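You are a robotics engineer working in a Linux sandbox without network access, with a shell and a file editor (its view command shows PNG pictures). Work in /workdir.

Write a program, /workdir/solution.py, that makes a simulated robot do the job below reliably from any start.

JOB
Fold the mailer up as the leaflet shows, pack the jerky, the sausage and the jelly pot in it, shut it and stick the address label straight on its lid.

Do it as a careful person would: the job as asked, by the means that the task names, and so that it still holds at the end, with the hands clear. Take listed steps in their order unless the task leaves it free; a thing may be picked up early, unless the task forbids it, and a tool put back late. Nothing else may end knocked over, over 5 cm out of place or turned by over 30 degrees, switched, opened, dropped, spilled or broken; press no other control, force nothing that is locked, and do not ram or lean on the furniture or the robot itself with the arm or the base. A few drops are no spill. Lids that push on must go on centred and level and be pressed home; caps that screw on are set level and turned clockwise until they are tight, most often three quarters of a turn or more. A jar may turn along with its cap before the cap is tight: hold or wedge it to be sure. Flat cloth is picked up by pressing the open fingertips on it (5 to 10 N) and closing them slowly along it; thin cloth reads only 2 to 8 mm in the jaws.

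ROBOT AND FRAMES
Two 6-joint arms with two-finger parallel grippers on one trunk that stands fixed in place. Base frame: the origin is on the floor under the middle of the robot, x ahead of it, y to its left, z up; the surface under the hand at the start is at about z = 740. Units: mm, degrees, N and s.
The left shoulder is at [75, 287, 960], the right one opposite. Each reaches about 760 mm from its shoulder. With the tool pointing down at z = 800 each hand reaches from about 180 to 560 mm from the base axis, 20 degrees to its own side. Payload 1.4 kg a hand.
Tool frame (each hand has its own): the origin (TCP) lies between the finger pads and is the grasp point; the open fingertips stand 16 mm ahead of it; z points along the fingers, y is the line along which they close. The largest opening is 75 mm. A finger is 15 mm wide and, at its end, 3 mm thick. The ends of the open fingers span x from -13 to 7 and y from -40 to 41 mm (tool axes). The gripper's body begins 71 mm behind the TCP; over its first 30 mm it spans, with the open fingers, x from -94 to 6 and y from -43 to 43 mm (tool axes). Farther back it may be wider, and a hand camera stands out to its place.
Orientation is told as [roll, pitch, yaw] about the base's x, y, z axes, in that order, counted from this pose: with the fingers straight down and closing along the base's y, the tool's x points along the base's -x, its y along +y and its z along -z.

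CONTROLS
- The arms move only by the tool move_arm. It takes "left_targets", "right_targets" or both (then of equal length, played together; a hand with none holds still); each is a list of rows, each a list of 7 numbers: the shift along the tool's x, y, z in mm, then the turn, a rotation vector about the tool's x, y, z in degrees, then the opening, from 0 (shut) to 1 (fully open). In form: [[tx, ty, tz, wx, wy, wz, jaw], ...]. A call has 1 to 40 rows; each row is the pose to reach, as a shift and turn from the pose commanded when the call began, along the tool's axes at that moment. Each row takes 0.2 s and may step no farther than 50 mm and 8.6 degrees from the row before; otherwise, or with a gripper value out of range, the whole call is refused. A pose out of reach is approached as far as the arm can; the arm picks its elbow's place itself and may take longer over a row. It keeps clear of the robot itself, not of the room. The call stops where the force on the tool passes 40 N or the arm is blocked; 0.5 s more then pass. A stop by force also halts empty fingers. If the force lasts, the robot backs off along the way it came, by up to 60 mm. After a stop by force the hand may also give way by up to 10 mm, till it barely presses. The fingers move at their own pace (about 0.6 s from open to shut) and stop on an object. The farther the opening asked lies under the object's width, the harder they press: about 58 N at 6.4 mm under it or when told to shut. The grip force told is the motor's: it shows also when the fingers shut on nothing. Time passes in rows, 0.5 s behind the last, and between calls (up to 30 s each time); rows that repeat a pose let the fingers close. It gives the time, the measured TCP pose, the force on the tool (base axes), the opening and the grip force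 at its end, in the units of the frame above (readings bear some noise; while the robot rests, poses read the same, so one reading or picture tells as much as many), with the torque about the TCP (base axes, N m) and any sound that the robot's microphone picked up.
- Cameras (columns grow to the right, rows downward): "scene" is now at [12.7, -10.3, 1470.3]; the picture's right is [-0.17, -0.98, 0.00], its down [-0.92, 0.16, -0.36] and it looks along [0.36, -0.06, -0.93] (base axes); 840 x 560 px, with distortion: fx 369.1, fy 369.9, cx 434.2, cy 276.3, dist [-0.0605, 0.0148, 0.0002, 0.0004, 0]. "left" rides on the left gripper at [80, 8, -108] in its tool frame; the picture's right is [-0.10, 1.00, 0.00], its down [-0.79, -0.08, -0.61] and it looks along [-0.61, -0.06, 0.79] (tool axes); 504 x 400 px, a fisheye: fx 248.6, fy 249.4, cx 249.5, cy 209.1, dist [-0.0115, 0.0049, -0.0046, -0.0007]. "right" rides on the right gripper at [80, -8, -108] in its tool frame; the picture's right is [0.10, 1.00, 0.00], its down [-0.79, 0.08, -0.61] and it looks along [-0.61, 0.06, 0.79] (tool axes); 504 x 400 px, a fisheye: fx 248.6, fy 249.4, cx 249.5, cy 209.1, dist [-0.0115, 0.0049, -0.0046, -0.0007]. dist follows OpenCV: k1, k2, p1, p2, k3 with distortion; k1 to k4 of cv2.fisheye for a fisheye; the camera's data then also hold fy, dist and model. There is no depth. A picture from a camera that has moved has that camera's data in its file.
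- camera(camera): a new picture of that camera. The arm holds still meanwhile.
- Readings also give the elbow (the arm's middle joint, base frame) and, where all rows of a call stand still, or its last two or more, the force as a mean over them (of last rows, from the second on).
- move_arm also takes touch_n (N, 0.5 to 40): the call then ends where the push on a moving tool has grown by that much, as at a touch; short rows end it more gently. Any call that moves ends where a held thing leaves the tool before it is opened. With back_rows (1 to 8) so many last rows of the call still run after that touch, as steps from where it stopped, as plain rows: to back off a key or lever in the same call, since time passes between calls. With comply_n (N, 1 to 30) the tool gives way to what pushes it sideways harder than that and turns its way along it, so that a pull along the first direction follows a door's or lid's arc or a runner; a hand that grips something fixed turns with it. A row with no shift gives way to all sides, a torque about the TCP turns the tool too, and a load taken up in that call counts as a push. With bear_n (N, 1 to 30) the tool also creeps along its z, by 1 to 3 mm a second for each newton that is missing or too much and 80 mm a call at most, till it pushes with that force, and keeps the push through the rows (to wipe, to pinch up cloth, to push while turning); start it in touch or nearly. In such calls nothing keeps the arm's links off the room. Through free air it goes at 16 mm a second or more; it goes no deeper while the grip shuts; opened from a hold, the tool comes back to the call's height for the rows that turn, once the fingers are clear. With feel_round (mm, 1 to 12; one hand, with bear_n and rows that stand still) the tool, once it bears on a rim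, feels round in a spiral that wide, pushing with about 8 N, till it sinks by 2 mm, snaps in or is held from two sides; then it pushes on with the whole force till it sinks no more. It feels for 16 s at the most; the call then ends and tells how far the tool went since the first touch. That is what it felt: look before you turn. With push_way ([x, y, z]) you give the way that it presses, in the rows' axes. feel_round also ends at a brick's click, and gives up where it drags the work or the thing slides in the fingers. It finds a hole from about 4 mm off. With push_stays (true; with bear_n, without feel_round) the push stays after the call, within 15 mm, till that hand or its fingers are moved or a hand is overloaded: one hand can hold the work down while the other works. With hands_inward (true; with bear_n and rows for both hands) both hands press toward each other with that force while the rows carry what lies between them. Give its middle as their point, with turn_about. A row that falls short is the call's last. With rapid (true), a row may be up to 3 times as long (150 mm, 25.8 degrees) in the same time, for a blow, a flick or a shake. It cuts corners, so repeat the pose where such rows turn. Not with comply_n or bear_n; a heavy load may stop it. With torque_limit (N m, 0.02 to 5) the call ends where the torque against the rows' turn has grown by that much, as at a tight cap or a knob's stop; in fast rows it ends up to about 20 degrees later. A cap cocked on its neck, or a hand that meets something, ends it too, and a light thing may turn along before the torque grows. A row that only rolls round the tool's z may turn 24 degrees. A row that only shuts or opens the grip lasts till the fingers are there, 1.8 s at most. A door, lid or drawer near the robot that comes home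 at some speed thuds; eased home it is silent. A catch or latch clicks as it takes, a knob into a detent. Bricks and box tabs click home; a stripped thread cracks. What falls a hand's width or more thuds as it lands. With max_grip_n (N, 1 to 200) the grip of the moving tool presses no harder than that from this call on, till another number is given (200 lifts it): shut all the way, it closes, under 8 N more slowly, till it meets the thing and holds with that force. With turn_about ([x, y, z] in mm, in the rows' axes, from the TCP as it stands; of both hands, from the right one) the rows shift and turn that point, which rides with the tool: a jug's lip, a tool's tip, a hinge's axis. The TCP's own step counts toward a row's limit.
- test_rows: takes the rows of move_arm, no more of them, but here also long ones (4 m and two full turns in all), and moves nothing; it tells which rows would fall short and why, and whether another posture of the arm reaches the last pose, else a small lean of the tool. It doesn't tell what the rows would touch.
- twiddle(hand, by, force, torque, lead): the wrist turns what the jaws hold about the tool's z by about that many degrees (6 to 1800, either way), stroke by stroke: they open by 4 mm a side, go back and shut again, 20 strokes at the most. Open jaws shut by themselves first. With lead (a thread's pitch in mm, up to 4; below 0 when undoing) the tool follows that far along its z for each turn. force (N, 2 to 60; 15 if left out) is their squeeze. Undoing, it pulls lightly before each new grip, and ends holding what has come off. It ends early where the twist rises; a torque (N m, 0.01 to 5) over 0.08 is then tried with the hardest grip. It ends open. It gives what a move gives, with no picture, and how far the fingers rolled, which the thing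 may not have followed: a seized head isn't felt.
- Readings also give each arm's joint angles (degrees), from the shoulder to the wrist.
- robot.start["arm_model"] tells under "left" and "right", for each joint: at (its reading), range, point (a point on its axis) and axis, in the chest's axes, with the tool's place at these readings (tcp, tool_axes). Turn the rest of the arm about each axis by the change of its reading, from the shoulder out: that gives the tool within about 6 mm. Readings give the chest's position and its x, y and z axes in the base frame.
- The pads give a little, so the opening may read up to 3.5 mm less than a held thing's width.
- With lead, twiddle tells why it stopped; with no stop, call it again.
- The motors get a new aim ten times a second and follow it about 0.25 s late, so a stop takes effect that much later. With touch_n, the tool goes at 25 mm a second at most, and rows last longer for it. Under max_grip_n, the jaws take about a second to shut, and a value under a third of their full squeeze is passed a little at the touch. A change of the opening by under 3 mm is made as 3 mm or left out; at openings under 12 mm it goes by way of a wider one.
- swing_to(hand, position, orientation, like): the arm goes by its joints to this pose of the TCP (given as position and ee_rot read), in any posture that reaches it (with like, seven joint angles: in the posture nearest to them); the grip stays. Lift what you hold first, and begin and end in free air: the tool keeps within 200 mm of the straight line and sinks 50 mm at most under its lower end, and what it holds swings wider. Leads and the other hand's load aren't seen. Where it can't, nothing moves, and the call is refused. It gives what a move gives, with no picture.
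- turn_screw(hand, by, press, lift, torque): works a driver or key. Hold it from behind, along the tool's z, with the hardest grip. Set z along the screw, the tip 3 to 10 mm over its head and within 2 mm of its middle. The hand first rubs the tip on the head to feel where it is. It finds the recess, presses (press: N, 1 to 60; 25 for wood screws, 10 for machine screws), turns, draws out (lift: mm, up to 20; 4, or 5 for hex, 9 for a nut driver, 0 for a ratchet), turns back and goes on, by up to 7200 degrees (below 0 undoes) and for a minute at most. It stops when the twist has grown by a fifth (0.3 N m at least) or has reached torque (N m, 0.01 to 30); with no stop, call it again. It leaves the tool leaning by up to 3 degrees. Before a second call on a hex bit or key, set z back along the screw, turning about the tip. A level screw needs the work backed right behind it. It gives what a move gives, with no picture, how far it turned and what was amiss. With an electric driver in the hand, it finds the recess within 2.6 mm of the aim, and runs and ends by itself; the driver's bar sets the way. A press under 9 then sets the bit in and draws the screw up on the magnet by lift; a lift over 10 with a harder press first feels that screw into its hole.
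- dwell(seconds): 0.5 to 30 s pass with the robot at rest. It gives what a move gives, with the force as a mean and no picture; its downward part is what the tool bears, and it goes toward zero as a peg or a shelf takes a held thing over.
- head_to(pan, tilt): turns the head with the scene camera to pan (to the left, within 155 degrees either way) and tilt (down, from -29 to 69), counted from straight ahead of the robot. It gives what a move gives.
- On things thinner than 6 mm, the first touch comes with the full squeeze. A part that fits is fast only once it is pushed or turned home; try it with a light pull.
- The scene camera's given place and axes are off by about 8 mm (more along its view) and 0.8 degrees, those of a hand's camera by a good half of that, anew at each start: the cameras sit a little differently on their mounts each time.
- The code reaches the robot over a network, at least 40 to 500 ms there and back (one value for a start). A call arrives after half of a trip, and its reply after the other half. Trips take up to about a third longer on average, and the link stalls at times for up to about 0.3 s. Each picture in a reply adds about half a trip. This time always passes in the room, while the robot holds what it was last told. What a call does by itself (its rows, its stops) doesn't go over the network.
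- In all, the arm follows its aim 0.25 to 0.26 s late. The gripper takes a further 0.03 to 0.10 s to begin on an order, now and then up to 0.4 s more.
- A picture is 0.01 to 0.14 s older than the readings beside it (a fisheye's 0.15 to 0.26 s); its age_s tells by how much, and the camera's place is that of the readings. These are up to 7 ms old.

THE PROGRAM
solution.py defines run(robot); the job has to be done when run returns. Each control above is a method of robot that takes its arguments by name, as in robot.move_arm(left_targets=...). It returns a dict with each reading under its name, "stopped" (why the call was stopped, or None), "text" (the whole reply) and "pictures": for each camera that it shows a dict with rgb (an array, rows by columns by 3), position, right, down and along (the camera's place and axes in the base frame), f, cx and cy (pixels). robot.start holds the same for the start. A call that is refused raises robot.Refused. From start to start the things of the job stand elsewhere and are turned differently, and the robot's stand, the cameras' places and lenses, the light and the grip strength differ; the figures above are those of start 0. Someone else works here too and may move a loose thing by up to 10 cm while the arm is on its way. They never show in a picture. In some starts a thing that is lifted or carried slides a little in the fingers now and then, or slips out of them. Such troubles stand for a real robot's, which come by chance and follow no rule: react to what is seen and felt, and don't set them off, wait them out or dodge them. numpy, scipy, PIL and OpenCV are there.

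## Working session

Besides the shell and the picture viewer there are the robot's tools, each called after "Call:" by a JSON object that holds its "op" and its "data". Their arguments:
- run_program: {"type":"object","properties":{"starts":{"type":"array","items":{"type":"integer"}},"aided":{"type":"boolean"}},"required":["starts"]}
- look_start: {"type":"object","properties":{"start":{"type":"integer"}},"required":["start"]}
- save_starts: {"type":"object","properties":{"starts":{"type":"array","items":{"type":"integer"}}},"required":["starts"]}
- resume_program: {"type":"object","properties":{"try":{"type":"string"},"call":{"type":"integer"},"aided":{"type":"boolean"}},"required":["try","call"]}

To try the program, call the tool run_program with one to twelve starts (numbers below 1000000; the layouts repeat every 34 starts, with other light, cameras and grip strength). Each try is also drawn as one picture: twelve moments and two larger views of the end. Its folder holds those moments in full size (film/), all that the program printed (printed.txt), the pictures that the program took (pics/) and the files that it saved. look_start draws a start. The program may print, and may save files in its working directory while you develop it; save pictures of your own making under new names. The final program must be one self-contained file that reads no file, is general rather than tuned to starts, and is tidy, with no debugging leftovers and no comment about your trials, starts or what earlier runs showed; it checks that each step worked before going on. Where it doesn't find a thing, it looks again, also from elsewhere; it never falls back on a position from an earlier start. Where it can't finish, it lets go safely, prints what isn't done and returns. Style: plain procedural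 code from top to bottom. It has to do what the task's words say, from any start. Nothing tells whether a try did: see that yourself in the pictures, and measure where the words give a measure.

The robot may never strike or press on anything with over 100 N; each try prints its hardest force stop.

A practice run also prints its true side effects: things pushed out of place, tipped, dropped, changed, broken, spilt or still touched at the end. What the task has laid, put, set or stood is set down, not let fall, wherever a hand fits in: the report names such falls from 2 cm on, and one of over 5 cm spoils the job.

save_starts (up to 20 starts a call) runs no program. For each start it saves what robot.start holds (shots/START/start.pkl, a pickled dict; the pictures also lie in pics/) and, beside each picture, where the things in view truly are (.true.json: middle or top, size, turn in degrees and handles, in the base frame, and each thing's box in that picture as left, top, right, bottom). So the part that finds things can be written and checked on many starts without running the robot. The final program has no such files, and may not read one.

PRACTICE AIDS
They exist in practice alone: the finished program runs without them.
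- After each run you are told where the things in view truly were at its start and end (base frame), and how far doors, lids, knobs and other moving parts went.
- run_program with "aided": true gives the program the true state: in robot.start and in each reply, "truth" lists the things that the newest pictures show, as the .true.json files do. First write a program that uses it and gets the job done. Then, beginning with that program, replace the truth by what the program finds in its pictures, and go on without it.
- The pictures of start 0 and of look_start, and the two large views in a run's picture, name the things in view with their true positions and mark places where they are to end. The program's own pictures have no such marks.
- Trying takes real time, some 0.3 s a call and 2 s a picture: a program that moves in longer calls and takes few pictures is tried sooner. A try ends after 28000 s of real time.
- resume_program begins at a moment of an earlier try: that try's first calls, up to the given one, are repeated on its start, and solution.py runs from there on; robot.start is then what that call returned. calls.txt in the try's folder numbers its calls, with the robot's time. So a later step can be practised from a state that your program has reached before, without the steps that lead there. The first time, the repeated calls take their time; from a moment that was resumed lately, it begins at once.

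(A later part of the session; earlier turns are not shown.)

```bash
cd /workdir; cat src/3_room.py; cat src/9_run.py
```

```text
# ---------------------------------------------------------------- finding and carrying the foods

GRIP_FORCE = 8
GRIP_HEIGHT = {'sausage': 9, 'jerky': 7, 'jelly pot': 14}  # of the fingertips over the thing's foot
MAP_CORNER, MAP_CELL, MAP_SHAPE = vec(0, -900), 4, (450, 250)


def locate(name):
    """Find a food or the label anywhere on the table, from more than one side if need be."""
    hand = 'right' if name == 'label' else 'left'
    s, best = SIDE[hand], None
    for camera, spot in (('scene', None), (hand, None), (hand, (400, 330)), (hand, (400, 130)), (hand, (330, 480))):
        if spot:
            travel(hand, tip(vec(spot[0], s * spot[1], 960), DOWN, OPEN))
        found = find_thing(take_picture(camera), name, (450, s * 270), 380)
        if found and found.place[0] < S.table.back and (not best or found.score > best.score):
            best = found
        if best and best.score > (.65 if name == 'label' else .5):
            break
    if not best:
        raise Failure(f'the {name} was not found')
    S.things[name] = best
    return best


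def locate_nearby(name):
    """Find a food with the left hand's camera near where it was, or else anywhere."""
    found = find_thing(take_picture('left'), name, S.things[name].place, 130)
    if not found or found.score < .5:
        park('left')
        return locate(name)
    S.things[name] = found
    return found


def rectangle(place, turn, length, width):
    corners = vec([1, 1, 0], [-1, 1, 0], [-1, -1, 0], [1, -1, 0]) * (length / 2, width / 2, 0)
    return place + corners @ rot(Z, turn).T


def footprint(name):
    return rectangle(S.things[name].place, S.things[name].turn, *THINGS[name].size[:2])


def label_way(label):
    """The direction from the label's free end, which faces the robot, into the feeder."""
    way = rot(Z, label.turn) @ X
    return way * np.sign(way[0])


def feeder_outline():
    label = S.things['label']
    return closed_line(rectangle(label.place + 42 * label_way(label), label.turn, 120, 120), 10)


def room_from(polygons):
    """A function that tells how far points on the table lie from the nearest of these polygons."""
    taken = draw(MAP_SHAPE, [(polygon[:, :2] - MAP_CORNER) / MAP_CELL for polygon in polygons])
    distance = cv2.distanceTransform(1 - taken, cv2.DIST_L2, 5).clip(0, 100) * MAP_CELL
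    return lambda points: sample(distance, (points[..., :2] - MAP_CORNER) / MAP_CELL)


def room_from_others(name):
    return room_from([footprint(other) for other in FOODS if other != name and other not in S.packed])


def holding_pose(name, place, R, lift=0):
    return tip(place + Z * (GRIP_HEIGHT[name] + lift), R)


def holding_ease(name, place, R, room, lifts=(0, 45, 90)):
    """The ease of coming down on a place with these tool axes; `room` is that from the other foods."""
    balls = holding_pose(name, place, R)[0] + HAND_BALLS[:, :3] @ R.T
    clear = np.maximum(room(balls), balls[:, 2] - TABLE_Z - 38) - HAND_BALLS[:, 3]
    return min(clear.min(), *(ease('left', holding_pose(name, place, R, lift)) for lift in lifts))


def closing_across(turn, tilt):
    """Tool axes that close across the direction `turn`."""
    way = rot(Z, turn) @ X
    return tilted(-way, tilt, way)


def grasps(name, tilts=(0, 10, 20), thing=None, least=4):
    """Tool axes with which the left hand can take a food where it lies, or as `thing` would lie; the best first."""
    thing, room, options = thing or S.things[name], room_from_others(name), []
    fingers = rectangle(-6.5 * X, 0, 27, THINGS[name].size[1] + 28)
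    for turn in range(0, 360, 20) if name == 'jelly pot' else (thing.turn, thing.turn + 180):
        finger_room = room(thing.place + fingers @ rot(Z, turn).T).min()
        for tilt in tilts:
            R = closing_across(turn, tilt)
            spare = holding_ease(name, thing.place, R, room)
            if spare > least:
                options.append((abs(tilt) - min(20, spare) - 4 * min(12, finger_room), R))
    return [R for _, R in sorted(options, key=lambda option: option[0])]


def drag_nearer(name):
    """Take a food that no proper grasp reaches by one end, askew if need be, and drag it along the table."""
    thing, room, (length, width, _) = S.things[name], room_from_others(name), THINGS[name].size
    shift, options = 80 * unit(vec(430, 340, TABLE_Z) - thing.place), []
    for along, flip, skew, tilt in product((1, -1), (0, 180), range(-20, 21, 10), range(-30, 51, 10)):
        end, R = thing.place + rot(Z, thing.turn) @ X * along * .6 * (length - width), closing_across(thing.turn + flip + skew, tilt)
        spare = min(holding_ease(name, end + share * shift, R, room, (0, 45)) for share in (0, .5, 1))
        options.append((10 * min(4, spare) - abs(skew) - abs(tilt) / 3, end, R))
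    _, end, R = max(options, key=lambda option: option[0])
    travel('left', (*holding_pose(name, end, R, 45)[:2], OPEN), 100)
    move('left', holding_pose(name, end, R, 2), step=10)
    jaws('left', 0, GRIP_FORCE)
    move('left', holding_pose(name, end + shift, R, 2), step=10)
    jaws('left', OPEN)
    lift_off('left', height=70)
    thing.place = thing.place + shift


def pick(name, plan):
    """Take a food with the left hand. plan() gives the tool axes to use and what else goes with them."""
    width = THINGS[name].size[1]
    for _ in range(5):
        choice = plan()
        if not choice:
            return None
        R, place, turn = choice[0], S.things[name].place, S.things[name].turn
        travel('left', (*holding_pose(name, place, R, 60)[:2], min(OPEN, width + 22)), 100)
        seen = locate_nearby(name)
        turned = 0 if name == 'jelly pot' else wrap(2 * (seen.turn - turn)) / 2
        if np.linalg.norm(seen.place - place) > 15 or abs(turned) > 8:
            continue
        R = rot(Z, turned) @ R
        over, down = (holding_pose(name, seen.place, R, lift) for lift in (40, 0))
        travel('left', (*over[:2], min(OPEN, width + 22)), 0 if np.linalg.norm(where('left') - place) < 100 else 100)
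        trail = (where('left') - over[0] - R @ TIP) * (1, 1, 0)
        move('left', (down[0] - .7 * trail, R, None), step=12)
        if where('left')[2] < TABLE_Z + GRIP_HEIGHT[name] + 7:
            jaws('left', 0, GRIP_FORCE)
            if abs(jaw_gap('left') - width) < 9:
                move('left', holding_pose(name, seen.place, R, 48), step=15)
                if holds(name):
                    return rot(Z, -turned) @ R, *choice[1:]
            jaws('left', min(OPEN, width + 22))
        move('left', holding_pose(name, seen.place, R, 90))
        locate_nearby(name)
    raise Failure(f'the {name} could not be picked up')


def holds(name):
    return abs(jaw_gap('left') - THINGS[name].size[1]) < 12


def lies_in(name, keep_out):
    return keep_out(closed_line(footprint(name), 10)).min() < 4


def free_spot(name, keep_out):
    """A grasp for a food and the handiest place outside `keep_out` where that grasp can set it."""
    thing, others = S.things[name], room_from_others(name)
    outline = closed_line(footprint(name), 15) - thing.place
    places = vec(450, 450, TABLE_Z) + square(260, 13).reshape(-1, 3)
    options = []
    for turn in [0] if name == 'jelly pot' else np.arange(0, 180, 15):
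        points = places[:, None] + outline @ rot(Z, turn).T
        on_table = (points[..., 0].min(1) > S.table.front + 8) & (points[..., 1].max(1) < S.table.left - 12) & \
                   (points[..., 0].max(1) < S.table.back - 15)
        room = np.minimum(keep_out(points).min(1) - 12, others(points).min(1) - 30)
        cost = np.abs(np.hypot(*(places - shoulder('left'))[:, :2].T) - 350).clip(110) - 3 * room.clip(0, 12) + \
            .15 * np.linalg.norm(places - thing.place, axis=1)
        options += [(cost[i], places[i], turn) for i in np.flatnonzero(on_table & (room > 0))]
    ways, spare = [R for tilt in (0, 10, 20, -10, 30, -20, 40, -30, 50) for R in grasps(name, [tilt])[:2]], None
    for _, place, turn in sorted(options, key=lambda option: option[0])[:100]:
        spins = sorted(range(-150, 151, 30), key=abs) if name == 'jelly pot' else (turn, turn + 180)
        choice = next(((R, place, spin) for R, spin in product(ways, spins)
                       if holding_ease(name, place, rot(Z, spin) @ R, others) > 4), None)
        if choice and grasps(name, thing=SimpleNamespace(place=place, turn=thing.turn + turn), least=10):
            return choice
        spare = spare or choice
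    return spare if lies_in(name, keep_out) else None


def set_aside(name, keep_out):
    """Move a food to a free place within easy reach."""
    choice = pick(name, lambda: free_spot(name, keep_out))
    if choice:
        R, place, spin = choice
        R = rot(Z, spin) @ R
        travel('left', holding_pose(name, place, R, 48))
        if holds(name):
            move('left', holding_pose(name, place, R, 12), holding_pose(name, place, R), step=10)
        jaws('left', min(OPEN, THINGS[name].size[1] + 20))
        move('left', holding_pose(name, place, R, 90))
        S.things[name].place = place
    else:
        drag_nearer(name)
    locate_nearby(name)


# ---------------------------------------------------------------- making room and laying out the blank

BLANK_MIDDLE = vec(0, 45, 0)
BLANK_RADIUS = 280
CREEP = .35
DRAG_POINTS = [(x, y) for x in (-65, 65) for y in (-96, 0, 96, 165, 220, 280)] + [(x, 0) for x in (-210, -135, 135, 210)]


def choose_spots():
    """Where the floor is to lie for the walls, for the right side and for the rest: clear of the feeder."""
    x = max(385, S.table.front + 80)
    dx, y = (feeder_outline() - (x, 0, 0))[:, :2].T

    def clear_of_disc(radius):
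        return np.max(y + np.sqrt((radius ** 2 - dx ** 2).clip(0)), where=np.abs(dx) < radius, initial=-999)

    def clear_of_strip(near, far, width):
        return np.max(y + width, where=(dx > near) & (dx < far), initial=-30)

    walls = max(clear_of_strip(-70, 150, 271), clear_of_disc(BLANK_RADIUS + 12) - BLANK_MIDDLE[1], clear_of_disc(265))
    right = max(walls, clear_of_strip(-70, 150, 387), clear_of_strip(-180, 300, 345))
    S.spots = {'walls': (x, walls, 0), 'right': (x, right, -90), 'rest': (x, clear_of_strip(-200, 200, 250), -90)}


def blank_route():
    """Poses of the blank's middle from where it lies to its place for the walls: first shifted, then turned."""
    x, y, yaw = S.spots['walls']
    start, goal = box_point(*BLANK_MIDDLE), vec(x, y, TABLE_Z) + BLANK_MIDDLE
    corner = vec(start[0], goal[1], TABLE_Z) if goal[1] > start[1] else vec(goal[0], start[1], TABLE_Z)
    corner = (start + goal) / 4 + corner / 2
    turn = wrap(yaw - S.box['yaw'])
    route = [(middle, S.box['yaw']) for a, b in ((start, corner), (corner, goal))
             for middle in np.linspace(a, b, int(np.linalg.norm(b - a) / 20) + 1, endpoint=False)]
    return route + [(goal, S.box['yaw'] + part) for part in np.linspace(0, turn, int(abs(turn) / 6) + 2)]


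def work_area():
    """Room from all that the card and the hands will sweep on the table."""
    boxes = []
    for middle, yaw in blank_route():
        x, y, _ = middle - rot(Z, yaw) @ BLANK_MIDDLE
        boxes.append({**S.box, 'x': x, 'y': y, 'yaw': yaw})
    for x, y, yaw in np.linspace(S.spots['walls'], S.spots['right'], 13):
        boxes.append({**S.box, 'x': x, 'y': y, 'yaw': yaw, 'back': 90, 'front': 90})
    x, y, _ = S.spots['walls']
    rest = S.spots['rest'][1]
    hands = [rectangle(vec(x + ahead, start + width / 2, 0), 0, depth, width)
             for ahead, depth, start, width in ((42, 150, y, 450), (35, 150, rest, 380), (170, 660, rest, 310))]
    return room_from(hands + [rim for box in boxes for rim in np.split(card_points(box)[0], RIM_ENDS)])


def make_room():
    """Move the foods that lie where the mailer is to be folded."""
    locate('label')
    choose_spots()
    for name in FOODS:
        locate(name)
    keep_out = work_area()
    for _ in range(10):
        in_the_way = [name for name in FOODS if lies_in(name, keep_out)]
        if not in_the_way:
            return
        set_aside(next((name for name in in_the_way if free_spot(name, keep_out)), in_the_way[0]), keep_out)
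    raise Failure('the foods could not be moved out of the way')


def drag_poses(points, route):
    """Both hands' poses with their fingertips on two points of the blank, as far as they can follow its route.

    The fingertips creep on the card, so they go farther than it is meant to.
    """
    poses, (first_middle, first_yaw) = [], route[0]
    for middle, yaw in route:
        middle, yaw = middle + CREEP * (middle - first_middle), yaw + CREEP * (yaw - first_yaw)
        spots = {hand: middle + rot(Z, yaw) @ (vec(*point, 3) - BLANK_MIDDLE) for hand, point in zip(SIDE, points)}
        apart, nearest = spots['left'] - spots['right'], min(spot[0] for spot in spots.values())
        if apart[1] < 120 or np.linalg.norm(apart) < 185 or nearest < S.table.front + 20:
            break
        pair = {hand: tip(spot, tilted(-SIDE[hand] * unit(apart), 20, rot(Z, -35 * SIDE[hand]) @ (shoulder(hand) - spot)), 0)
                for hand, spot in spots.items()}
        if min(ease(hand, (p + lift * Z, R)) for hand, (p, R, _) in pair.items() for lift in (0, 70)) < 10:
            break
        poses.append(pair)
    return poses


def drag_blank():
    """Press both hands on the blank and take it as far along its route as they can."""
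    route = blank_route()
    pairs = sorted(((a, b) for a in DRAG_POINTS for b in DRAG_POINTS), key=lambda pair: -np.hypot(*np.subtract(*pair)))
    poses = max((drag_poses(pair, route) for pair in pairs), key=len)
    if len(poses) < 2:
        raise Failure('the blank lies out of reach')
    move_hands({hand: [(p + 70 * Z, R, 0)] for hand, (p, R, _) in poses[0].items()}, step=40)
    move_hands({hand: [(p + 10 * Z, R, 0), lean(hand, (p, R, 0), -10 * Z)] for hand, (p, R, _) in poses[0].items()}, step=15)
    for hand in SIDE:
        points = np.array([p + R @ TIP for p, R, _ in (pair[hand] for pair in poses)])
        for pair, way in zip(poses[1:], unit(np.diff(points, axis=0) + 1e-6)):
            pair[hand] = lean(hand, pair[hand], 5 * way - 10 * Z)
    move_hands({hand: [pair[hand] for pair in poses[1:]] for hand in SIDE}, step=15)
    lift_off('left', 'right', height=70)
    middle, yaw = route[len(poses) - 1]
    S.box['x'], S.box['y'], _ = middle - rot(Z, yaw) @ BLANK_MIDDLE
    S.box['yaw'] = wrap(yaw)


def is_at(spot, slack=15, turn=5):
    x, y, yaw = S.spots[spot]
    return np.hypot(S.box['x'] - x, S.box['y'] - y) < slack and abs(wrap(S.box['yaw'] - yaw)) < turn


def lay_out_blank():
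    """Bring the blank in front of the robot, its lid to the left."""
    park('left', 'right')
    for _ in range(14):
        look('left', 'right')
        if is_at('walls'):
            return park('left', 'right')
        drag_blank()
    raise Failure('the blank could not be laid out')


# ---------------------------------------------------------------- the job

STEPS = (
    ('finding the blank', calibrate),
    ('making room', make_room),
    ('laying out the blank', lay_out_blank),
    ('folding up the front wall', fold_front_wall),
    ('folding up the back wall', fold_back_wall),
    ('turning', lambda: carry_to('right')),
    ('folding in the right ears', lambda: fold_ears('right')),
    ('locking the right side', lambda: fold_side('right')),
    ('folding in the left ears', lambda: fold_ears('left')),
    ('locking the left side', lambda: fold_side('left')),
    ('packing the sausage', lambda: pack('sausage')),
    ('packing the jerky', lambda: pack('jerky')),
    ('packing the jelly pot', lambda: pack('jelly pot')),
    ('folding in the wings of the lid', crease_wings),
    ('folding in the tuck flap', crease_flap),
    ('shutting the lid', shut_lid),
    ('sticking the label on', stick_label),
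)


def begin(robot):
    S.robot, S.reply = robot, robot.start
    S.command = {hand: (*read_pose(hand), min(OPEN, jaw_gap(hand))) for hand in SIDE}
    S.errors = {'scene': np.zeros(6), 'left': np.zeros(15), 'right': np.zeros(15)}
    S.adrift, S.things, S.packed, S.fixed, S.clicks = set(SIDE), {}, [], {}, 0


def let_go():
    """Set down a food that the left hand may hold, and take both hands away."""
    if S.command['left'][2] == 0 and jaw_gap('left') > 25:
        p, R, _ = commanded('left')
        move('left', (p - Z * (where('left')[2] - TABLE_Z - 8), R, None), step=5, touch_n=8)
    move_hands({hand: [(None, None, np.clip(jaw_gap(hand) + 15, 35, OPEN))] for hand in SIDE})
    lift_off(*SIDE)
    park(*SIDE)


def run(robot):
    begin(robot)
    for number, (_, step) in enumerate(STEPS):
        try:
            step()
        except Failure as failure:
            print(f'Stopped: {failure}. Not done:', ', '.join(name for name, _ in STEPS[number:]))
            with suppress(Failure):
                let_go()
            return
    print('The mailer is folded, packed, shut and labelled.')
```

```bash
cd /workdir; cat src/2_vision.py
```

```text
# ---------------------------------------------------------------- pictures

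def add_colours(view):
    """Measure the picture's colours against the table's."""
    red, green, blue = cv2.split(cv2.GaussianBlur(view.rgb.astype(np.float32), (0, 0), .8) + 1)
    warmth, greenness = np.log(red / blue), np.log(green / np.sqrt(red * blue))
    lit = red + green + blue > 90
    table_warmth = np.percentile(cv2.blur(warmth, (7, 7))[lit], 6)
    view.warmth = (warmth - table_warmth) / .8  # 0 on the table, 1 on card, about 0.4 on grey
    bare = lit & (np.abs(view.warmth) < .1)
    view.greenness = greenness - np.median(greenness[bare])
    view.light = green / np.median(green[bare])
    view.redness = red - np.exp(table_warmth) * blue  # zero on the table, in light or shade
    view.table = (view.warmth < .22) & (np.abs(view.greenness) < .08) & (view.light > .3)
    view.card = (np.abs(view.warmth - 1.1) < .35) & (np.abs(view.greenness) < .09)


def take_picture(camera):
    """A view: a picture with its camera's true place."""
    if camera in SIDE:
        dwell(.5)
    view = SimpleNamespace(**call('camera', camera=camera)['pictures'][camera], camera=camera)
    view.eye = view.read_eye = vec(*view.position)
    view.axes = view.read_axes = np.column_stack([view.right, view.down, view.along])
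    if camera in SIDE:
        p, R = read_pose(camera)
        view.q, view.gap = read_joints(camera), jaw_gap(camera)
        view.read_eye, view.read_axes = R.T @ (view.eye - p), R.T @ view.axes
    add_colours(view)
    return placed(view, S.errors[camera])


def placed(view, errors):
    """The view with its camera where it truly is, given these errors of its mount and arm."""
    p, R = true_pose(view.camera, view.q, errors) if view.camera in SIDE else (np.zeros(3), np.eye(3))
    return SimpleNamespace(**{**vars(view), 'eye': p + R @ (view.read_eye + errors[-6:-3]),
                              'axes': R @ from_turn(errors[-3:]) @ view.read_axes})


def project(view, points):
    x, y, z = np.moveaxis((points - view.eye) @ view.axes, -1, 0)
    k = view.dist
    if view.model == 'fisheye':
        r = np.hypot(x, y) + 1e-9
        angle = np.arctan2(r, z)
        a = np.minimum(angle, 1.4) ** 2
        scale = angle * (1 + a * (k[0] + a * (k[1] + a * (k[2] + a * k[3])))) / r
        u, v = x * scale, y * scale
    else:
        x, y = x / z, y / z
        a = x * x + y * y
        scale = 1 + a * (k[0] + a * (k[1] + a * k[4]))
        u = x * scale + 2 * k[2] * x * y + k[3] * (a + 2 * x * x)
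        v = y * scale + 2 * k[3] * x * y + k[2] * (a + 2 * y * y)
    return np.stack([view.f * u + view.cx, view.fy * v + view.cy], -1)


def sample(image, pixels, outside=0):
    return map_coordinates(image, [pixels[..., 1], pixels[..., 0]], order=1, cval=outside)


def square(half, cell):
    """A level grid of offsets; rows run along y and columns along x."""
    line = np.arange(-round(half / cell), round(half / cell) + 1) * cell
    return np.stack([*np.meshgrid(line, line), np.zeros((len(line),) * 2)], -1)


def draw(shape, polygons):
    mask = np.zeros(shape, np.uint8)
    for polygon in polygons:
        cv2.fillPoly(mask, [np.round(polygon * 16).astype(np.int32)], 1, shift=4)
    return mask


def closed_line(corners, spacing):
    """Points along a polygon, its corners among them."""
    corners = vec(*corners)
    return np.vstack([np.linspace(a, b, int(np.linalg.norm(b - a) / spacing) + 1, endpoint=False)
                      for a, b in zip(corners, np.roll(corners, -1, 0))])


def find_table(view):
    """Note the table's rectangle, short of the leaflet at its back."""
    ground = vec(500, 0, TABLE_Z) + square(800, 5)
    bare = sample(view.table.astype(np.float32), project(view, ground)) > .9
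    bare = cv2.morphologyEx(bare.astype(np.uint8), cv2.MORPH_OPEN, np.ones((5, 5)))
    _, blobs, stats, _ = cv2.connectedComponentsWithStats(bare)
    near = (ground[..., 0] > 100) & (ground[..., 0] < 700)
    points = ground[(blobs > 0) & (stats[blobs, cv2.CC_STAT_AREA] > 1500) & near][:, :2]
    if len(points) < 4000:
        raise Failure('the table is not in sight')
    S.table = SimpleNamespace(front=np.percentile(points[:, 0], .5) + 5, back=750,
                              left=np.percentile(points[:, 1], 99.7), right=np.percentile(points[:, 1], .3))


def over_table(view):
    """The part of the picture that has the table as its background."""
    t = S.table
    rim = closed_line([(t.front, t.left, TABLE_Z), (t.back, t.left, TABLE_Z),
                       (t.back, t.right, TABLE_Z), (t.front, t.right, TABLE_Z)], 20)
    return draw(view.table.shape, [project(view, rim)]) > 0


def match(view, layers, stencil, middle, half, turns, cell, plane=np.eye(3)):
    """The best score, place and turn of a flat stencil laid on a plane through `middle`."""
    reach = 85
    ground = middle + square(half + reach, cell) @ plane.T
    pixels = project(view, ground)
    maps = np.dstack([sample(layer.astype(np.float32), pixels) for layer in layers])
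    offsets, best = square(reach, cell), (-np.inf, middle, 0)
    for turn in turns:
        along, across, _ = np.moveaxis(np.abs(offsets @ rot(Z, turn)), -1, 0)
        weights = np.dstack(stencil(along, across)).astype(np.float32)
        score = cv2.matchTemplate(maps, weights / weights.clip(0).sum(), cv2.TM_CCORR)
        row, column = np.unravel_index(score.argmax(), score.shape)
        if score.max() > best[0]:
            best = score.max(), ground[row + len(offsets) // 2, column + len(offsets) // 2], turn
    return best


def inside(distance):
    """1 within a border and 0 beyond it, with a soft step; `distance` counts outward."""
    return np.clip(.5 - distance / 2, 0, 1)


def jerky_stencil(along, across):
    box, sticker = (inside(np.maximum(along - a, across - b)) for a, b in ((50, 26), (42, 19.5)))
    return box - 1.5 * sticker, .3 * sticker - .6 * (box - sticker)


def sausage_stencil(along, across):
    out = np.hypot(np.maximum(along - 51, 0), across) - 19
    band = inside(along - 28)
    return inside(out) * (2 - 2 * band) - inside(out - 8) * (1 - band), (2 * inside(out) - inside(out - 6)) * band * .5


def jelly_stencil(along, across):
    out = np.hypot(along, across) - 23
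    return [2 * inside(out) - inside(out - 7)]


def label_stencil(along, across):
    out = np.maximum(along - 42, across - 30)
    return [2 * inside(out) - inside(out - 8) - .8 * inside(out + 7)]


# size: length, width, height; face: the height of what its stencil shows
THINGS = {
    'sausage': SimpleNamespace(size=(140, 38, 36), face=18, stencil=sausage_stencil, colours=('red', 'cream')),
    'jerky': SimpleNamespace(size=(100, 52, 20), face=20, stencil=jerky_stencil, colours=('green', 'cream')),
    'jelly pot': SimpleNamespace(size=(46, 46, 38), face=37, stencil=jelly_stencil, colours=('gold',)),
    'label': SimpleNamespace(size=(84, 60, 0), face=75, stencil=label_stencil, colours=('white',)),
}
FOODS = ('sausage', 'jerky', 'jelly pot')


def colour(view, name):
    warmth, greenness, light = view.warmth, view.greenness, view.light
    return {'red': (warmth > .8) & (greenness < -.11),
            'green': (warmth < .85) & (greenness > .12) & (light < 1),
            'gold': (warmth > .75) & (greenness > .06) & (light > .45),
            'cream': (np.abs(warmth - .55) < .25) & (np.abs(greenness) < .12) & (light > .95),
            'white': (np.abs(warmth - .35) < .3) & (light > 1.25)}[name]


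def find_thing(view, name, near, half, raised=0):
    """A food or the label within `half` of a place: its middle at table height and its turn, or None."""
    thing = THINGS[name]
    layers = [colour(view, shade) for shade in thing.colours]
    middle = vec(near[0], near[1], TABLE_Z + raised + thing.face)
    turns = [0] if name == 'jelly pot' else np.arange(-90, 90, 5)
    _, middle, turn = match(view, layers, thing.stencil, middle, half, turns, 3)
    score, middle, turn = match(view, layers, thing.stencil, middle, 6, turn + np.arange(-5, 5.1, .5), 1)
    found = SimpleNamespace(place=vec(*middle[:2], TABLE_Z), turn=turn, score=score)
    return found if score > (.55 if name == 'label' else .4) else None


# ---------------------------------------------------------------- the model of the card

def card_panels():
    """name: (parent, a point of its hinge, the way it reaches out from there, its flat outline)."""
    def mirrored(half):
        return half + [(-x, y) for x, y in half[::-1]]

    panels = {
        'floor': (None, (0, 0), (1, 0), mirrored([(100.9, -61.5), (100.9, 61.5)])),
        'front': ('floor', (0, -61.5), (0, -1), mirrored([(97.5, -61.5), (97.5, -131.3), (11, -131.3), (6, -122.5)])),
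        'back': ('floor', (0, 61.5), (0, 1), mirrored([(97.5, 61.5), (97.5, 130.7)])),
        'lid': ('back', (0, 130.7), (0, 1), mirrored([(90, 130.7), (90, 250)])),
        'flap': ('lid', (0, 250), (0, 1), mirrored([(85, 250), (85, 294), (80, 305), (72, 311), (63, 313.2)])),
    }
    ear = [(97.5, 64.5), (152, 64.5), (156, 69.5), (156, 112.5), (131, 126.5), (97.5, 128.8)]
    wing = [(90, 132.5), (101, 135), (111, 139.5), (120, 146), (131, 156.5), (150, 184), (150, 221.7), (90, 244.5)]
    for side, s in (('left', -1), ('right', 1)):
        for name, parent, hinge, outline in (
                ('front ear', 'front', 97.5, [(x, -y) for x, y in ear]),
                ('back ear', 'back', 97.5, ear),
                ('wing', 'lid', 90, wing),
                ('outer', 'floor', 100.9, [(100.9, -63), (169.7, -63), (169.7, 63), (100.9, 63)]),
                ('top', side + ' outer', 169.7, [(169.7, -59), (176.6, -58.5), (176.6, 58.5), (169.7, 59)]),
                ('inner', side + ' top', 176.6, [(176.6, -58.5), (245.5, -55.6), (245.5, 55.6), (176.6, 58.5)])):
            panels[f'{side} {name}'] = (parent, (s * hinge, 0), (s, 0), [(s * x, y) for x, y in outline])
    return panels


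PANELS = card_panels()
RIMS = {name: closed_line([(x, y, 1.5) for x, y in panel[3]], 7) for name, panel in PANELS.items()}
RIM_ENDS = np.cumsum([len(rim) for rim in RIMS.values()])[:-1]
RIM_NEXT = np.concatenate([np.roll(part, -1) for part in np.split(np.arange(sum(map(len, RIMS.values()))), RIM_ENDS)])
HINGES = list(PANELS)[1:]
LINE_WEIGHT = 2


def card_points(box):
    """The rims of all panels and their normals; box holds x, y, yaw and each hinge's angle."""
    frames = {'floor': (rot(Z, box['yaw']), vec(box['x'], box['y'], TABLE_Z))}
    for name in HINGES:
        parent, hinge, (dx, dy), _ = PANELS[name]
        (R, p), fold, hinge = frames[parent], rot((dy, -dx, 0), box[name]), vec(*hinge, 1.5)
        frames[name] = R @ fold, p + R @ (hinge - fold @ hinge)
    return (np.vstack([RIMS[name] @ R.T + p for name, (R, p) in frames.items()]),
            np.vstack([np.tile(R[:, 2], (len(RIMS[name]), 1)) for name, (R, _) in frames.items()]))


def silhouette(view, points):
    return draw(view.table.shape, np.split(project(view, points), RIM_ENDS))


def box_point(x, y, z):
    return vec(S.box['x'], S.box['y'], TABLE_Z) + box_way(x, y, z)


def box_way(x, y, z):
    return rot(Z, S.box['yaw']) @ vec(x, y, z)


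def in_box(point):
    return (point - box_point(0, 0, 0)) @ rot(Z, S.box['yaw'])


def card_evidence(view):
    """1 where the picture shows card, -1 where it shows the table."""
    return (view.card & over_table(view)).astype(np.float32) - view.table


def best_shift(evidence, mask, reach):
    """The score of the best shift of a mask over the evidence, and that shift in pixels."""
    padded = cv2.copyMakeBorder(evidence, reach, reach, reach, reach, cv2.BORDER_CONSTANT)
    score = cv2.matchTemplate(padded, mask.astype(np.float32), cv2.TM_CCORR)
    _, best, _, shift = cv2.minMaxLoc(score)
    return best, vec(*shift) - reach


def search_box(view, turns, reach):
    """Shift and turn the whole model to where it covers the card in the scene picture best."""
    evidence, tries = card_evidence(view), []
    for turn in turns:
        box = {**S.box, 'yaw': wrap(S.box['yaw'] + turn)}
        tries.append((*best_shift(evidence, silhouette(view, card_points(box)[0]), reach), box))
    _, shift, S.box = max(tries, key=lambda item: item[0])
    ground = box_point(0, 0, 0) + square(3 * reach, 2).reshape(-1, 3)
    miss = project(view, ground) - project(view, box_point(0, 0, 0)) - shift
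    S.box['x'], S.box['y'], _ = ground[np.argmin(np.hypot(*miss.T))]


def rim_edges(view, box, reach):
    """Where the card's outline against the table is seen, within `reach` pixels of the model's.

    Gives the rim points concerned, their face (+-1.5 mm), their outward normals in the picture
    and the seen edge's coordinate along each normal.
    """
    points, normals = card_points(box)
    mask = (silhouette(view, points + 1.5 * normals) | silhouette(view, points - 1.5 * normals)).astype(np.float32)
    middles = (points + points[RIM_NEXT]) / 2
    pixels = project(view, middles)
    across = unit((project(view, points[RIM_NEXT]) - project(view, points)) @ [[0, 1], [-1, 0]] + 1e-9)
    index, outward = np.tile(np.arange(len(points)), 2), np.vstack([across, -across])
    thick = (project(view, middles + 1.5 * normals) - pixels)[index]
    face = np.sign((thick * outward).sum(1))
    pixels = pixels[index] + face[:, None] * thick
    free = sum(sample(mask, pixels + k * outward, 1) for k in (2, 4)) < .05
    index, outward, face, pixels = index[free], outward[free], face[free], pixels[free]

    offsets = np.arange(-reach - 4, reach + 4.1, .5)
    scan = pixels[:, None] + offsets[:, None] * outward[:, None]
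    warmth, redness = sample(view.warmth, scan, .5), sample(view.redness, scan)
    card_to_table = (np.minimum(warmth[:, :-14], warmth[:, 2:-12]) > .72) & \
                    (np.maximum(warmth[:, 12:-2], warmth[:, 14:]) < .27)
    fall, offsets = redness[:, 5:-9] - redness[:, 9:-5], offsets[8:-8]
    before, here, after = fall[:, :-2], fall[:, 1:-1], fall[:, 2:]
    peak = card_to_table[:, 1:-1] & (here >= before) & (here > after)
    exact = offsets + .25 * (before - after) / np.minimum(before - 2 * here + after, -1e-6)
    nearest = np.argmin(np.where(peak, np.abs(offsets), np.inf), 1)
    seen = (pixels * outward).sum(1) + exact[np.arange(len(index)), nearest]
    found = peak.any(1)
    return SimpleNamespace(index=index[found], face=1.5 * face[found], outward=outward[found], seen=seen[found])


def edge_misses(view, edges, points, normals):
    spots = (points[edges.index] + points[RIM_NEXT[edges.index]]) / 2 + edges.face[:, None] * normals[edges.index]
    return (project(view, spots) * edges.outward).sum(1) - edges.seen


def solve(misses, x, mean, spread, scale, rounds=2):
    """Gauss-Newton steps on misses (pixels), shy of those beyond `scale`, with a prior on x."""
    for _ in range(rounds):
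        miss = misses(x)
        slope = np.column_stack([misses(x + .01 * d) - miss for d in np.diag(spread)]) / .01
        weight = .25 / (1 + (miss / scale) ** 2)
        normal = slope.T @ (slope * weight[:, None]) + np.eye(len(x))
        x = x - spread * np.linalg.solve(normal, slope.T @ (weight * miss) + (x - mean) / spread)
    return x


def fit_edges(model, mean, spread, reaches):
    """Fit x, where model(x) gives a box and views, to the card's outline; gives x and the edges used."""
    x = mean
    for reach in reaches:
        box, views = model(x)
        edges = [rim_edges(view, box, reach) for view in views]

        def misses(trial):
            trial_box, trial_views = model(trial)
            card = card_points(trial_box)
            return np.concatenate([edge_misses(view, part, *card) for view, part in zip(trial_views, edges)])

        x = solve(misses, x, mean, spread, reach / 4)
    return x, edges


def fit_box(views, loose=()):
    """Bring the model in line with the views; `loose` names the hinges that may have moved far."""
    names = ['x', 'y', 'yaw'] + HINGES
    spread = vec(10, 10, 5, *(.1 if name in S.fixed else 15 if name in loose else 1 if abs(S.box[name]) < 5 else 4
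                              for name in HINGES))
    x, edges = fit_edges(lambda x: (dict(zip(names, x)), views), vec(*(S.box[name] for name in names)),
                         spread, (10, 6, 3, 3))
    S.box = dict(zip(names, x))
    return edges


def disagreement(view):
    """The share of the card in the picture that the model does not account for, either way."""
    evidence, mask = card_evidence(view), silhouette(view, card_points(S.box)[0])
    wrong = np.where(mask > 0, evidence < 0, evidence > 0).astype(np.uint8)
    wrong = cv2.erode(wrong, np.ones((3, 3))) & cv2.dilate(mask, np.ones((41, 41)))
    return wrong.sum() / max(1, (mask * np.abs(evidence)).sum())


def line_evidence(view):
    """Positive along cut edges and borders of the card, slightly negative on its smooth faces."""
    known = (view.card | view.table).astype(np.uint8)
    known = cv2.erode(cv2.morphologyEx(known, cv2.MORPH_CLOSE, np.ones((5, 5))), np.ones((5, 5)))
    shade = np.log(view.light)
    slope = cv2.GaussianBlur(np.hypot(*np.gradient(shade)), (0, 0), 1)
    plain = np.median(slope[view.card]) if view.card.any() else 0
    return (np.clip((slope - plain) / .04, 0, 1) - .15).astype(np.float32) * known


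def sketch(view, points):
    """The model's picture: 1 on its panels, 2 on the rims that are in sight."""
    image, rims = np.zeros(view.table.shape, np.uint8), np.split(points, RIM_ENDS)
    pixels = np.split(np.round(16 * project(view, points)).astype(np.int32), RIM_ENDS)
    depth = [np.linalg.norm(rim.mean(0) - view.eye) + 1000 * (rim[:, 2].max() < TABLE_Z + 8) for rim in rims]
    for index in np.argsort(depth)[::-1]:
        cv2.fillPoly(image, [pixels[index]], 1, shift=4)
        cv2.polylines(image, [pixels[index]], True, 2, 2, shift=4)
    return image


def scan_hinges(views, ranges):
    """Try each of these hinges through its range and keep the angle that fits the pictures best."""
    evidence = [(card_evidence(view), LINE_WEIGHT * line_evidence(view)) for view in views] if ranges else []

    def score(angles):
        points = card_points({**S.box, **angles})[0]
        total = -sum(abs(angle - ranges[name][0]) for name, angle in angles.items())
        for view, (card, lines) in zip(views, evidence):
            image = sketch(view, points)
            total += card[image > 0].sum() * .3 + lines[image == 2].sum()
        return total

    if 'flap' in ranges:  # the lid and its flap can only be told together
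        S.box.update(max(({'lid': lid, 'flap': flap} for lid in np.arange(*ranges['lid'][1:], 7.)
                          for flap in np.arange(*ranges['flap'][1:], 13.)), key=score))
    for name, (_, low, high) in ranges.items():
        S.box.update(max(({name: angle} for angle in np.arange(low, high + 1, 4.)), key=score))
    for reach, step in ((12, 3), (3, 1)):
        for name in ranges:
            S.box.update(max(({name: S.box[name] + change} for change in range(-reach, reach + 1, step)), key=score))


def look(*hands, **ranges):
    """Update the model from the scene camera and these hands' cameras.

    Each range is (expected, lowest, highest) for a hinge that was just worked on.
    """
    views = [take_picture(camera) for camera in ('scene', *hands)]
    ranges = {name.replace('_', ' '): limits for name, limits in ranges.items() if name.replace('_', ' ') not in S.fixed}
    S.box.update({name: limits[0] for name, limits in ranges.items()})
    start, fits = S.box.copy(), []
    searches = ((), 0), ((-10, -5, 0, 5, 10), 25), (range(-60, 61, 5), 90), (range(0, 360, 6), 130)
    for turns, reach in searches[:3] if S.fixed else searches:
        if reach:
            S.box = start.copy()
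            search_box(views[0], turns, reach)
        for _ in range(2 if ranges else 1):
            scan_hinges(views, ranges)
            fit_box(views, ranges)
        fits.append((disagreement(views[0]) + .004 * len(fits), S.box))
        if fits[-1][0] < .02 + .004 * len(fits):
            break
    S.box = min(fits, key=lambda fit: fit[0])[1]
    return views


# ---------------------------------------------------------------- calibration

SCENE_SPREAD = vec(10, 10, 12, .8, .8, .8)
# For the left hand, mirrored for the right: fingertips, bearing and size of the tilt, camera's bearing.
CALIBRATION_POSES = (((400, 190, 880), -90, 10, 100), ((380, 60, 870), -90, 45, 90), ((470, 110, 890), -10, 40, 100),
                     ((400, 120, 870), -90, 45, 180), ((340, 40, 900), 0, 5, 170), ((450, -60, 880), -30, 40, 200),
                     ((350, 130, 890), 160, 10, 130))


def find_blank():
    """Find the table and the flat blank, and fit the scene camera's place to its outline."""
    view = take_picture('scene')
    find_table(view)
    S.box = {'x': 400, 'y': -50, 'yaw': 0, **dict.fromkeys(HINGES, 0)}
    for turns, reach in ((range(0, 360, 10), 170), (range(0, 360, 6), 60), (range(-12, 13, 2), 30)):
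        search_box(view, turns, reach)

    def model(x):
        return {**S.box, 'x': x[0], 'y': x[1], 'yaw': x[2]}, [placed(view, x[3:])]

    x, (edges,) = fit_edges(model, np.r_[S.box['x'], S.box['y'], S.box['yaw'], S.errors['scene']],
                            np.r_[30, 30, 10, SCENE_SPREAD], (12, 8, 5, 3, 3))
    S.box, (view,) = model(x)
    S.errors['scene'] = x[3:]
    return (view, edges) if len(edges.seen) > 100 and disagreement(view) < .05 else None


def outline_in_hand_view(view):
    """The blank's edges in a picture whose camera is some degrees off its reading."""
    _, shift = best_shift(card_evidence(view), silhouette(view, card_points(S.box)[0]), 45)
    guess = np.r_[0, 0, 0, view.axes @ np.degrees(vec(shift[1], -shift[0], 0) / view.f)]

    def model(x):
        return S.box, [SimpleNamespace(**{**vars(view), 'eye': view.eye + x[:3], 'axes': from_turn(x[3:]) @ view.axes})]

    return fit_edges(model, guess, vec(8, 8, 8, 3, 3, 3), (25, 15, 8, 4, 3))[1][0]


def fingertips_in(views):
    """Pairs of a corner of an open fingertip, in the tool's frame, and the pixel that shows it."""
    first, pairs = views[0], []
    for s in (1, -1):
        corner = vec(7, s * (first.gap / 2 + 1.2), TIP[2])
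        expected = project(SimpleNamespace(**{**vars(first), 'eye': first.read_eye, 'axes': first.read_axes}), corner)
        pixels = expected + square(22, .25)[..., :2]
        patches = [sample(view.light, pixels) for view in views]
        shade = np.mean([patch / np.percentile(patch, 70) for patch in patches], 0)
        dark = (shade < (np.percentile(shade, 4) + np.percentile(shade, 70)) / 2).astype(np.uint8)
        blobs = cv2.connectedComponents(dark)[1]
        finger = pixels[blobs == np.bincount(blobs[-1], dark[-1]).argmax()]
        end = finger[finger[:, 1] < finger[:, 1].min() + 2]
        if np.ptp(end[:, 0]) < 9:
            pairs.append((corner, vec(end[:, 0].mean(), end[:, 1].min())))
    return pairs


def adjust(sightings):
    """Fit the blank's place and the errors of all cameras and arms to the sightings together."""
    fingertips = {hand: fingertips_in([view for view, _ in sightings if view.camera == hand]) for hand in SIDE}

    def unpack(x):
        return {**S.box, 'x': x[0], 'y': x[1], 'yaw': x[2]}, {'scene': x[3:9], 'left': x[9:24], 'right': x[24:]}

    def misses(x):
        box, errors = unpack(x)
        card, parts = card_points(box), []
        for view, edges in sightings:
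            view = placed(view, errors[view.camera])
            parts.append(edge_misses(view, edges, *card))
            if view.camera in SIDE:
                p, R = true_pose(view.camera, view.q, errors[view.camera])
                parts += [2 * (project(view, p + R @ corner) - pixel) for corner, pixel in fingertips[view.camera]]
        return np.concatenate(parts)

    mean = np.r_[S.box['x'], S.box['y'], S.box['yaw'], np.zeros(36)]
    x = np.r_[mean[:3], S.errors['scene'], np.zeros(30)]
    for scale in (100, 5, 1.5):
        x = solve(misses, x, mean, np.r_[30, 30, 10, SCENE_SPREAD, ARM_SPREAD, ARM_SPREAD], scale)
    S.box, S.errors = unpack(x)
    return np.median(np.abs(misses(x)))


def calibrate():
    """Show the flat blank to each hand's camera from several sides."""
    for pan, tilt in ((0, 62), (-8, 66), (8, 58)):
        call('head_to', pan=pan, tilt=tilt)
        S.errors = {'scene': np.zeros(6), 'left': np.zeros(15), 'right': np.zeros(15)}
        park('left', 'right')
        sightings = [find_blank()]
        if not sightings[0]:
            continue
        for hand, s in SIDE.items():
            for point, bearing, lead, camera_side in CALIBRATION_POSES:
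                R = tilted(rot(Z, s * bearing) @ X, lead, rot(Z, s * camera_side) @ X)
                travel(hand, tip(vec(1, s, 1) * point, R, OPEN))
                view = take_picture(hand)
                sightings.append((view, outline_in_hand_view(view)))
            park(hand)
        before = box_point(0, 250, 0), box_point(0, -130, 0)
        look()
        undisturbed = np.abs(np.subtract(before, (box_point(0, 250, 0), box_point(0, -130, 0)))).max() < 3
        if undisturbed and adjust(sightings) < .8:
            return
    raise Failure('the flat blank was not found, or the cameras could not be calibrated on it')
```

```bash
cd /workdir; cat src/5_pack.py src/7_label.py; cat dev/stub.py; cat dev/ed.py
```

```text
# ---------------------------------------------------------------- packing

PACKING = {'sausage': (8, 3), 'jerky': (-11, 3), 'jelly pot': (-10, 23)}  # y in the mailer, height of the foot


def over_mailer(R, y):
    """The left hand's way in over the side wall, clear of the lid, with its fingertips 125 mm up."""
    return [tip(box_point(*point), R) for point in ((-190, -60, 130), (0, -50, 130), (0, y - 8, 115))]


def push_sausage_back(R):
    def at(y, z, force=0, gap=0):
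        return lean('left', tip(box_point(0, y, z), R, gap), box_way(0, force, 0))

    move('left', at(8, 55, gap=None), at(-15, 55, gap=None), at(-25, 55), at(-25, 55), at(-28, 22), step=15)
    move('left', at(-10, 20, 1), at(19, 20, 1.5), at(19, 20, 2.5), step=6)
    move('left', at(5, 25), step=15)


def put_in(name, R):
    """Set the food in the left hand down in the mailer; tells whether it was still held then."""
    y, foot = PACKING[name]
    camera_side = in_box(box_point(0, 0, 0) + R[:, 0])
    R = rot(Z, 180 - np.degrees(np.arctan2(camera_side[1], camera_side[0]))) @ R
    way_in = over_mailer(R, y)
    travel('left', way_in[0])
    if not holds(name):
        return False
    move('left', *way_in[1:], holding_pose(name, box_point(0, y, foot), R, 45))
    over, down = (holding_pose(name, box_point(0, y, foot), R, lift) for lift in (45, 1))
    trail = (where('left') - over[0] - R @ TIP) * (1, 1, 0)
    move('left', (down[0] - .7 * trail, R, None), step=10)
    held = holds(name)
    jaws('left', THINGS[name].size[1] + 9)
    if name == 'sausage':
        push_sausage_back(R)
    move('left', tip(box_point(0, y, 80), R), step=15)
    move('left', *way_in[::-1])
    return held


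def lies_in_mailer(name):
    x, y, _ = in_box(S.things[name].place)
    return abs(x) < 92 and abs(y) < 60


def pack(name):
    for _ in range(6):
        choice = pick(name, lambda: grasps(name)[:1])
        if not choice:
            set_aside(name, room_from([rectangle(box_point(0, 0, 0), S.box['yaw'], 440, 500)]))
            continue
        done = put_in(name, choice[0])
        jaws('left', OPEN)
        park('left')
        look('left')
        if done or locate(name) and lies_in_mailer(name):
            return S.packed.append(name)
    raise Failure(f'the {name} could not be packed')


# ---------------------------------------------------------------- the label

LABEL_SPOT = vec(25, 0, 69)  # on the lid, beside the print
LABEL_REACH = 68  # of the held label beyond the fingertips
LABEL_DROOP = 5
LABELLING_X = 460


def push_mailer_away():
    """The hand that lays the label needs room before the mailer. Two fingertips push it there and square it."""
    way = rot(Z, 3) @ X
    for _ in range(4):
        lack, wall = LABELLING_X - S.box['x'], box_point(0, -68, 25)
        if lack < 15 and S.box['yaw'] > -93:
            return

        def at(ahead, up=0, force=0):
            return lean('left', tip(wall + ahead * way + up * Z, tilted(way, 8, -way), 70), force * way)

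        lack = np.clip(lack - 22, 0, 70)
        travel('left', at(-30, 85))
        move('left', at(-30), at(0, 0, 2), at(lack, 0, 2.5), step=12)
        move('left', at(lack - 25, 5), at(lack - 25, 85), step=20)
        S.box['x'], S.box['y'], _ = box_point(0, 0, 0) + (lack + 22) * way
        park('left')
        look('left')


def label_grip(way, point, tilt, swing, camera, gap):
    """The right hand's lower fingertip at `point`. The plane between the jaws dips toward `way`; the hand swings in it."""
    R = tilted(way, tilt, camera * np.cross(Z, way))
    upward = np.sign(R[2, 1])
    return tip(point, rot(upward * R[:, 1], swing) @ R, gap, y=-upward * gap / 2)


def taking_poses(grip, label):
    """Under the label's free end, up with it between the jaws, and off its backing."""
    way = label_way(label)
    end = label.place + THINGS['label'].face * Z - 42 * way
    return [label_grip(way, end + ahead * way + height * Z, *grip, gap) for ahead, height, gap in (
        (-12, 40, 45), (-12, -12, 45), (13, -20, 45), (13, -10, 45), (11, -2, 45), (13, 6, 45),
        *((13, 6, gap) for gap in range(40, -1, -5)), (13, 6, 0), (18, 20, 0), (26, 40, 0), (30, 65, 0), (30, 78, 0))]


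def laying_poses(grip, aside=0):
    """The label's far end onto the lid, the rest after it, and the fingers out from under it."""
    (c, s), reach, far = cos_sin(50), LABEL_REACH, 42
    return [label_grip(box_way(0, 1, 0), box_point(*(LABEL_SPOT + (aside, far - back, height))), tilt, *grip[1:], gap)
            for back, height, tilt, gap in (
                (reach * s, reach * c + 35, 50, 0), (reach * s, reach * c + 12, 50, 0), (reach * s, reach * c, 50, 0),
                (reach * .88, 30, 55, 0), (reach * .95, 16, 58, 0), (reach * .98, 7, 60, 0),
                (reach * .98, 7, 60, 8), (reach * .98, 7, 60, 16), (92, 7, 60, 16), (100, 70, 45, 16))]


def showing_pose(grip):
    return label_grip(box_way(0, 1, 0), box_point(25, -20, 150), 75, *grip[1:], 0)


def best_grip(label):
    """The ease, in taking and laying, of the best tilt, swing and camera's side for the label; and those."""
    options = []
    for grip in product((45, 40, 35, 30), range(-15, 46, 15), (1, -1)):
        poses = *taking_poses(grip, label), showing_pose(grip), *laying_poses(grip)
        room = min(8, *(ease('right', pose) for pose in poses))
        options.append((3 * room + grip[0] - .3 * abs(grip[1]), room, grip))
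    return max(options)[1:]


def shifted(thing, shift):
    return SimpleNamespace(place=thing.place + shift, turn=thing.turn)


def way_out_for_feeder(label):
    """How far to the right the feeder has to slide for its label to be within reach; None if it can stay."""
    right = np.cross(label_way(label), Z)
    shifts = [distance * right for distance in range(0, 200, 20)
              if not distance or label.place[1] - distance > S.table.right + 90]
    eases = [best_grip(shifted(label, shift))[0] for shift in shifts]
    return shifts[np.argmax(eases)] if eases[0] < min(-3, max(eases)) else None


def slide_feeder(label, shift):
    """Push the feeder that carries this label sideways with two fingertips."""
    way = unit(shift)
    side = label.place + 42 * label_way(label) - 60 * way + 25 * Z

    def at(ahead, up=0):
        return tip(side + ahead * way + up * Z, tilted(way, 25, way), 70, x=7)

    travel('right', at(-20, 85))
    move('right', at(-20), at(0), step=10)
    for _ in range(40):
        ahead = (where('right', vec(7, 0, TIP[2])) - side) @ way
        if ahead > shift @ way - 7:
            break
        follow('right', [at(ahead + 10)], 25)
    move('right', at(ahead - 30), at(ahead - 30, 85), step=20)
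    park('right')


def take_label():
    """Peel the label off its feeder; gives the grip, or None if the feeder had been moved."""
    before = locate('label')
    _, grip = best_grip(before)
    p, R, gap = taking_poses(grip, before)[0]
    travel('right', (p + vec(50, 0, 20), R, gap), 130)
    move('right', (p, R, gap))
    seen = find_thing(take_picture('right'), 'label', before.place, 60)
    if not seen or np.linalg.norm(seen.place - before.place) > 15 or abs(wrap(2 * (seen.turn - before.turn))) > 16:
        return None
    poses = taking_poses(grip, seen)
    move('right', *poses[1:3], step=10)
    move('right', *poses[3:], step=4)
    return grip


def held_label(grip):
    """Show the label to the scene camera: how far it is turned and lies to the left in the jaws, or None."""
    travel('right', showing_pose(grip), 150)
    view = take_picture('scene')
    p, R = true_pose('right', read_joints('right'), S.errors['right'])
    upward, fingertips = R[:, 1] * np.sign(R[2, 1]), p + R @ TIP
    along = rot(upward, -grip[1]) @ R[:, 2]
    plane = np.column_stack([along, np.cross(upward, along), upward]) @ rot(Y, LABEL_DROOP)
    layers, middle = [colour(view, 'white')], fingertips + (LABEL_REACH - 42) * plane[:, 0]
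    _, middle, turn = match(view, layers, label_stencil, middle, 24, range(-40, 41, 5), 3, plane)
    score, middle, turn = match(view, layers, label_stencil, middle, 6, turn + np.arange(-5, 5.1, .5), 1, plane)
    return (turn, (middle - fingertips) @ plane @ rot(Z, turn) @ Y) if score > .35 else None


def press_label(y, gap):
    """The left fingertips over the label and pressing on it: shut on its middle line, or open near its edges."""
    way = box_way(0, 1, 0) if gap else box_way(1, 0, 0)
    point, R = box_point(*(LABEL_SPOT + y * Y)), tilted(way, 35, -way)
    return tip(point + 12 * Z, R, gap), lean('left', tip(point, R, gap), -6 * Z)


def lay_label(grip):
    """Lay the label on the lid, true to its edges, and pin it while the fingers leave; tells whether it was held."""
    held = held_label(grip)
    if not held:
        return False
    turn, aside = held
    poses = laying_poses((grip[0], grip[1] - turn, grip[2]), aside)
    move('right', *poses[:2], step=10)
    move('right', *poses[2:6], step=4)
    over, down = press_label(15, 0)
    beside = (over[0] + box_way(-130, 15, 25), *over[1:])
    travel('left', beside)
    move('left', over, step=20)
    move('left', down, step=10)
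    move('right', *poses[6:9], step=3)
    move('left', over, beside, step=15)
    move('right', poses[9], step=15)
    return True


def stick_label():
    push_mailer_away()
    home = locate('label')
    shift = way_out_for_feeder(home)
    if shift is not None:
        slide_feeder(home, shift)
    for _ in range(4):
        grip = take_label()
        laid = grip and lay_label(grip)
        park('right')
        if laid:
            break
    else:
        raise Failure('the label could not be brought to the lid')
    for gap, rows in ((0, (0, -18, -36, 36)), (40, (36, 18, 0, -18, -36))):
        for y in rows:
            over, down = press_label(y, gap)
            move('left', over, step=20)
            move('left', down, down, over, step=10)
    lift_off('left', height=60)
    park('left')
    if shift is not None:
        slide_feeder(S.things['label'], -shift)
    view = look('left', 'right')[0]
    label = find_thing(view, 'label', box_point(*LABEL_SPOT), 60, LABEL_SPOT[2] - THINGS['label'].face)
    if not label or abs(wrap(2 * (label.turn - S.box['yaw'] - 90))) > 10:
        raise Failure('the label is not seen to lie straight on the lid')


import sys; sys.path.insert(0,'/workdir/dev')
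from harness import *
from harness import drive
def run(robot): drive(robot)
def sub(f,a,b,n=1):
    f='/workdir/src/'+f; s=open(f).read(); assert s.count(a)>=1,(f,a); assert n==0 or s.count(a)==1,('many',a); open(f,'w').write(s.replace(a,b))
def between(f,a,b,new):
    f='/workdir/src/'+f; s=open(f).read(); i=s.index(a); j=s.index(b,i+1) if b else len(s); open(f,'w').write(s[:i]+new+s[j:])
```

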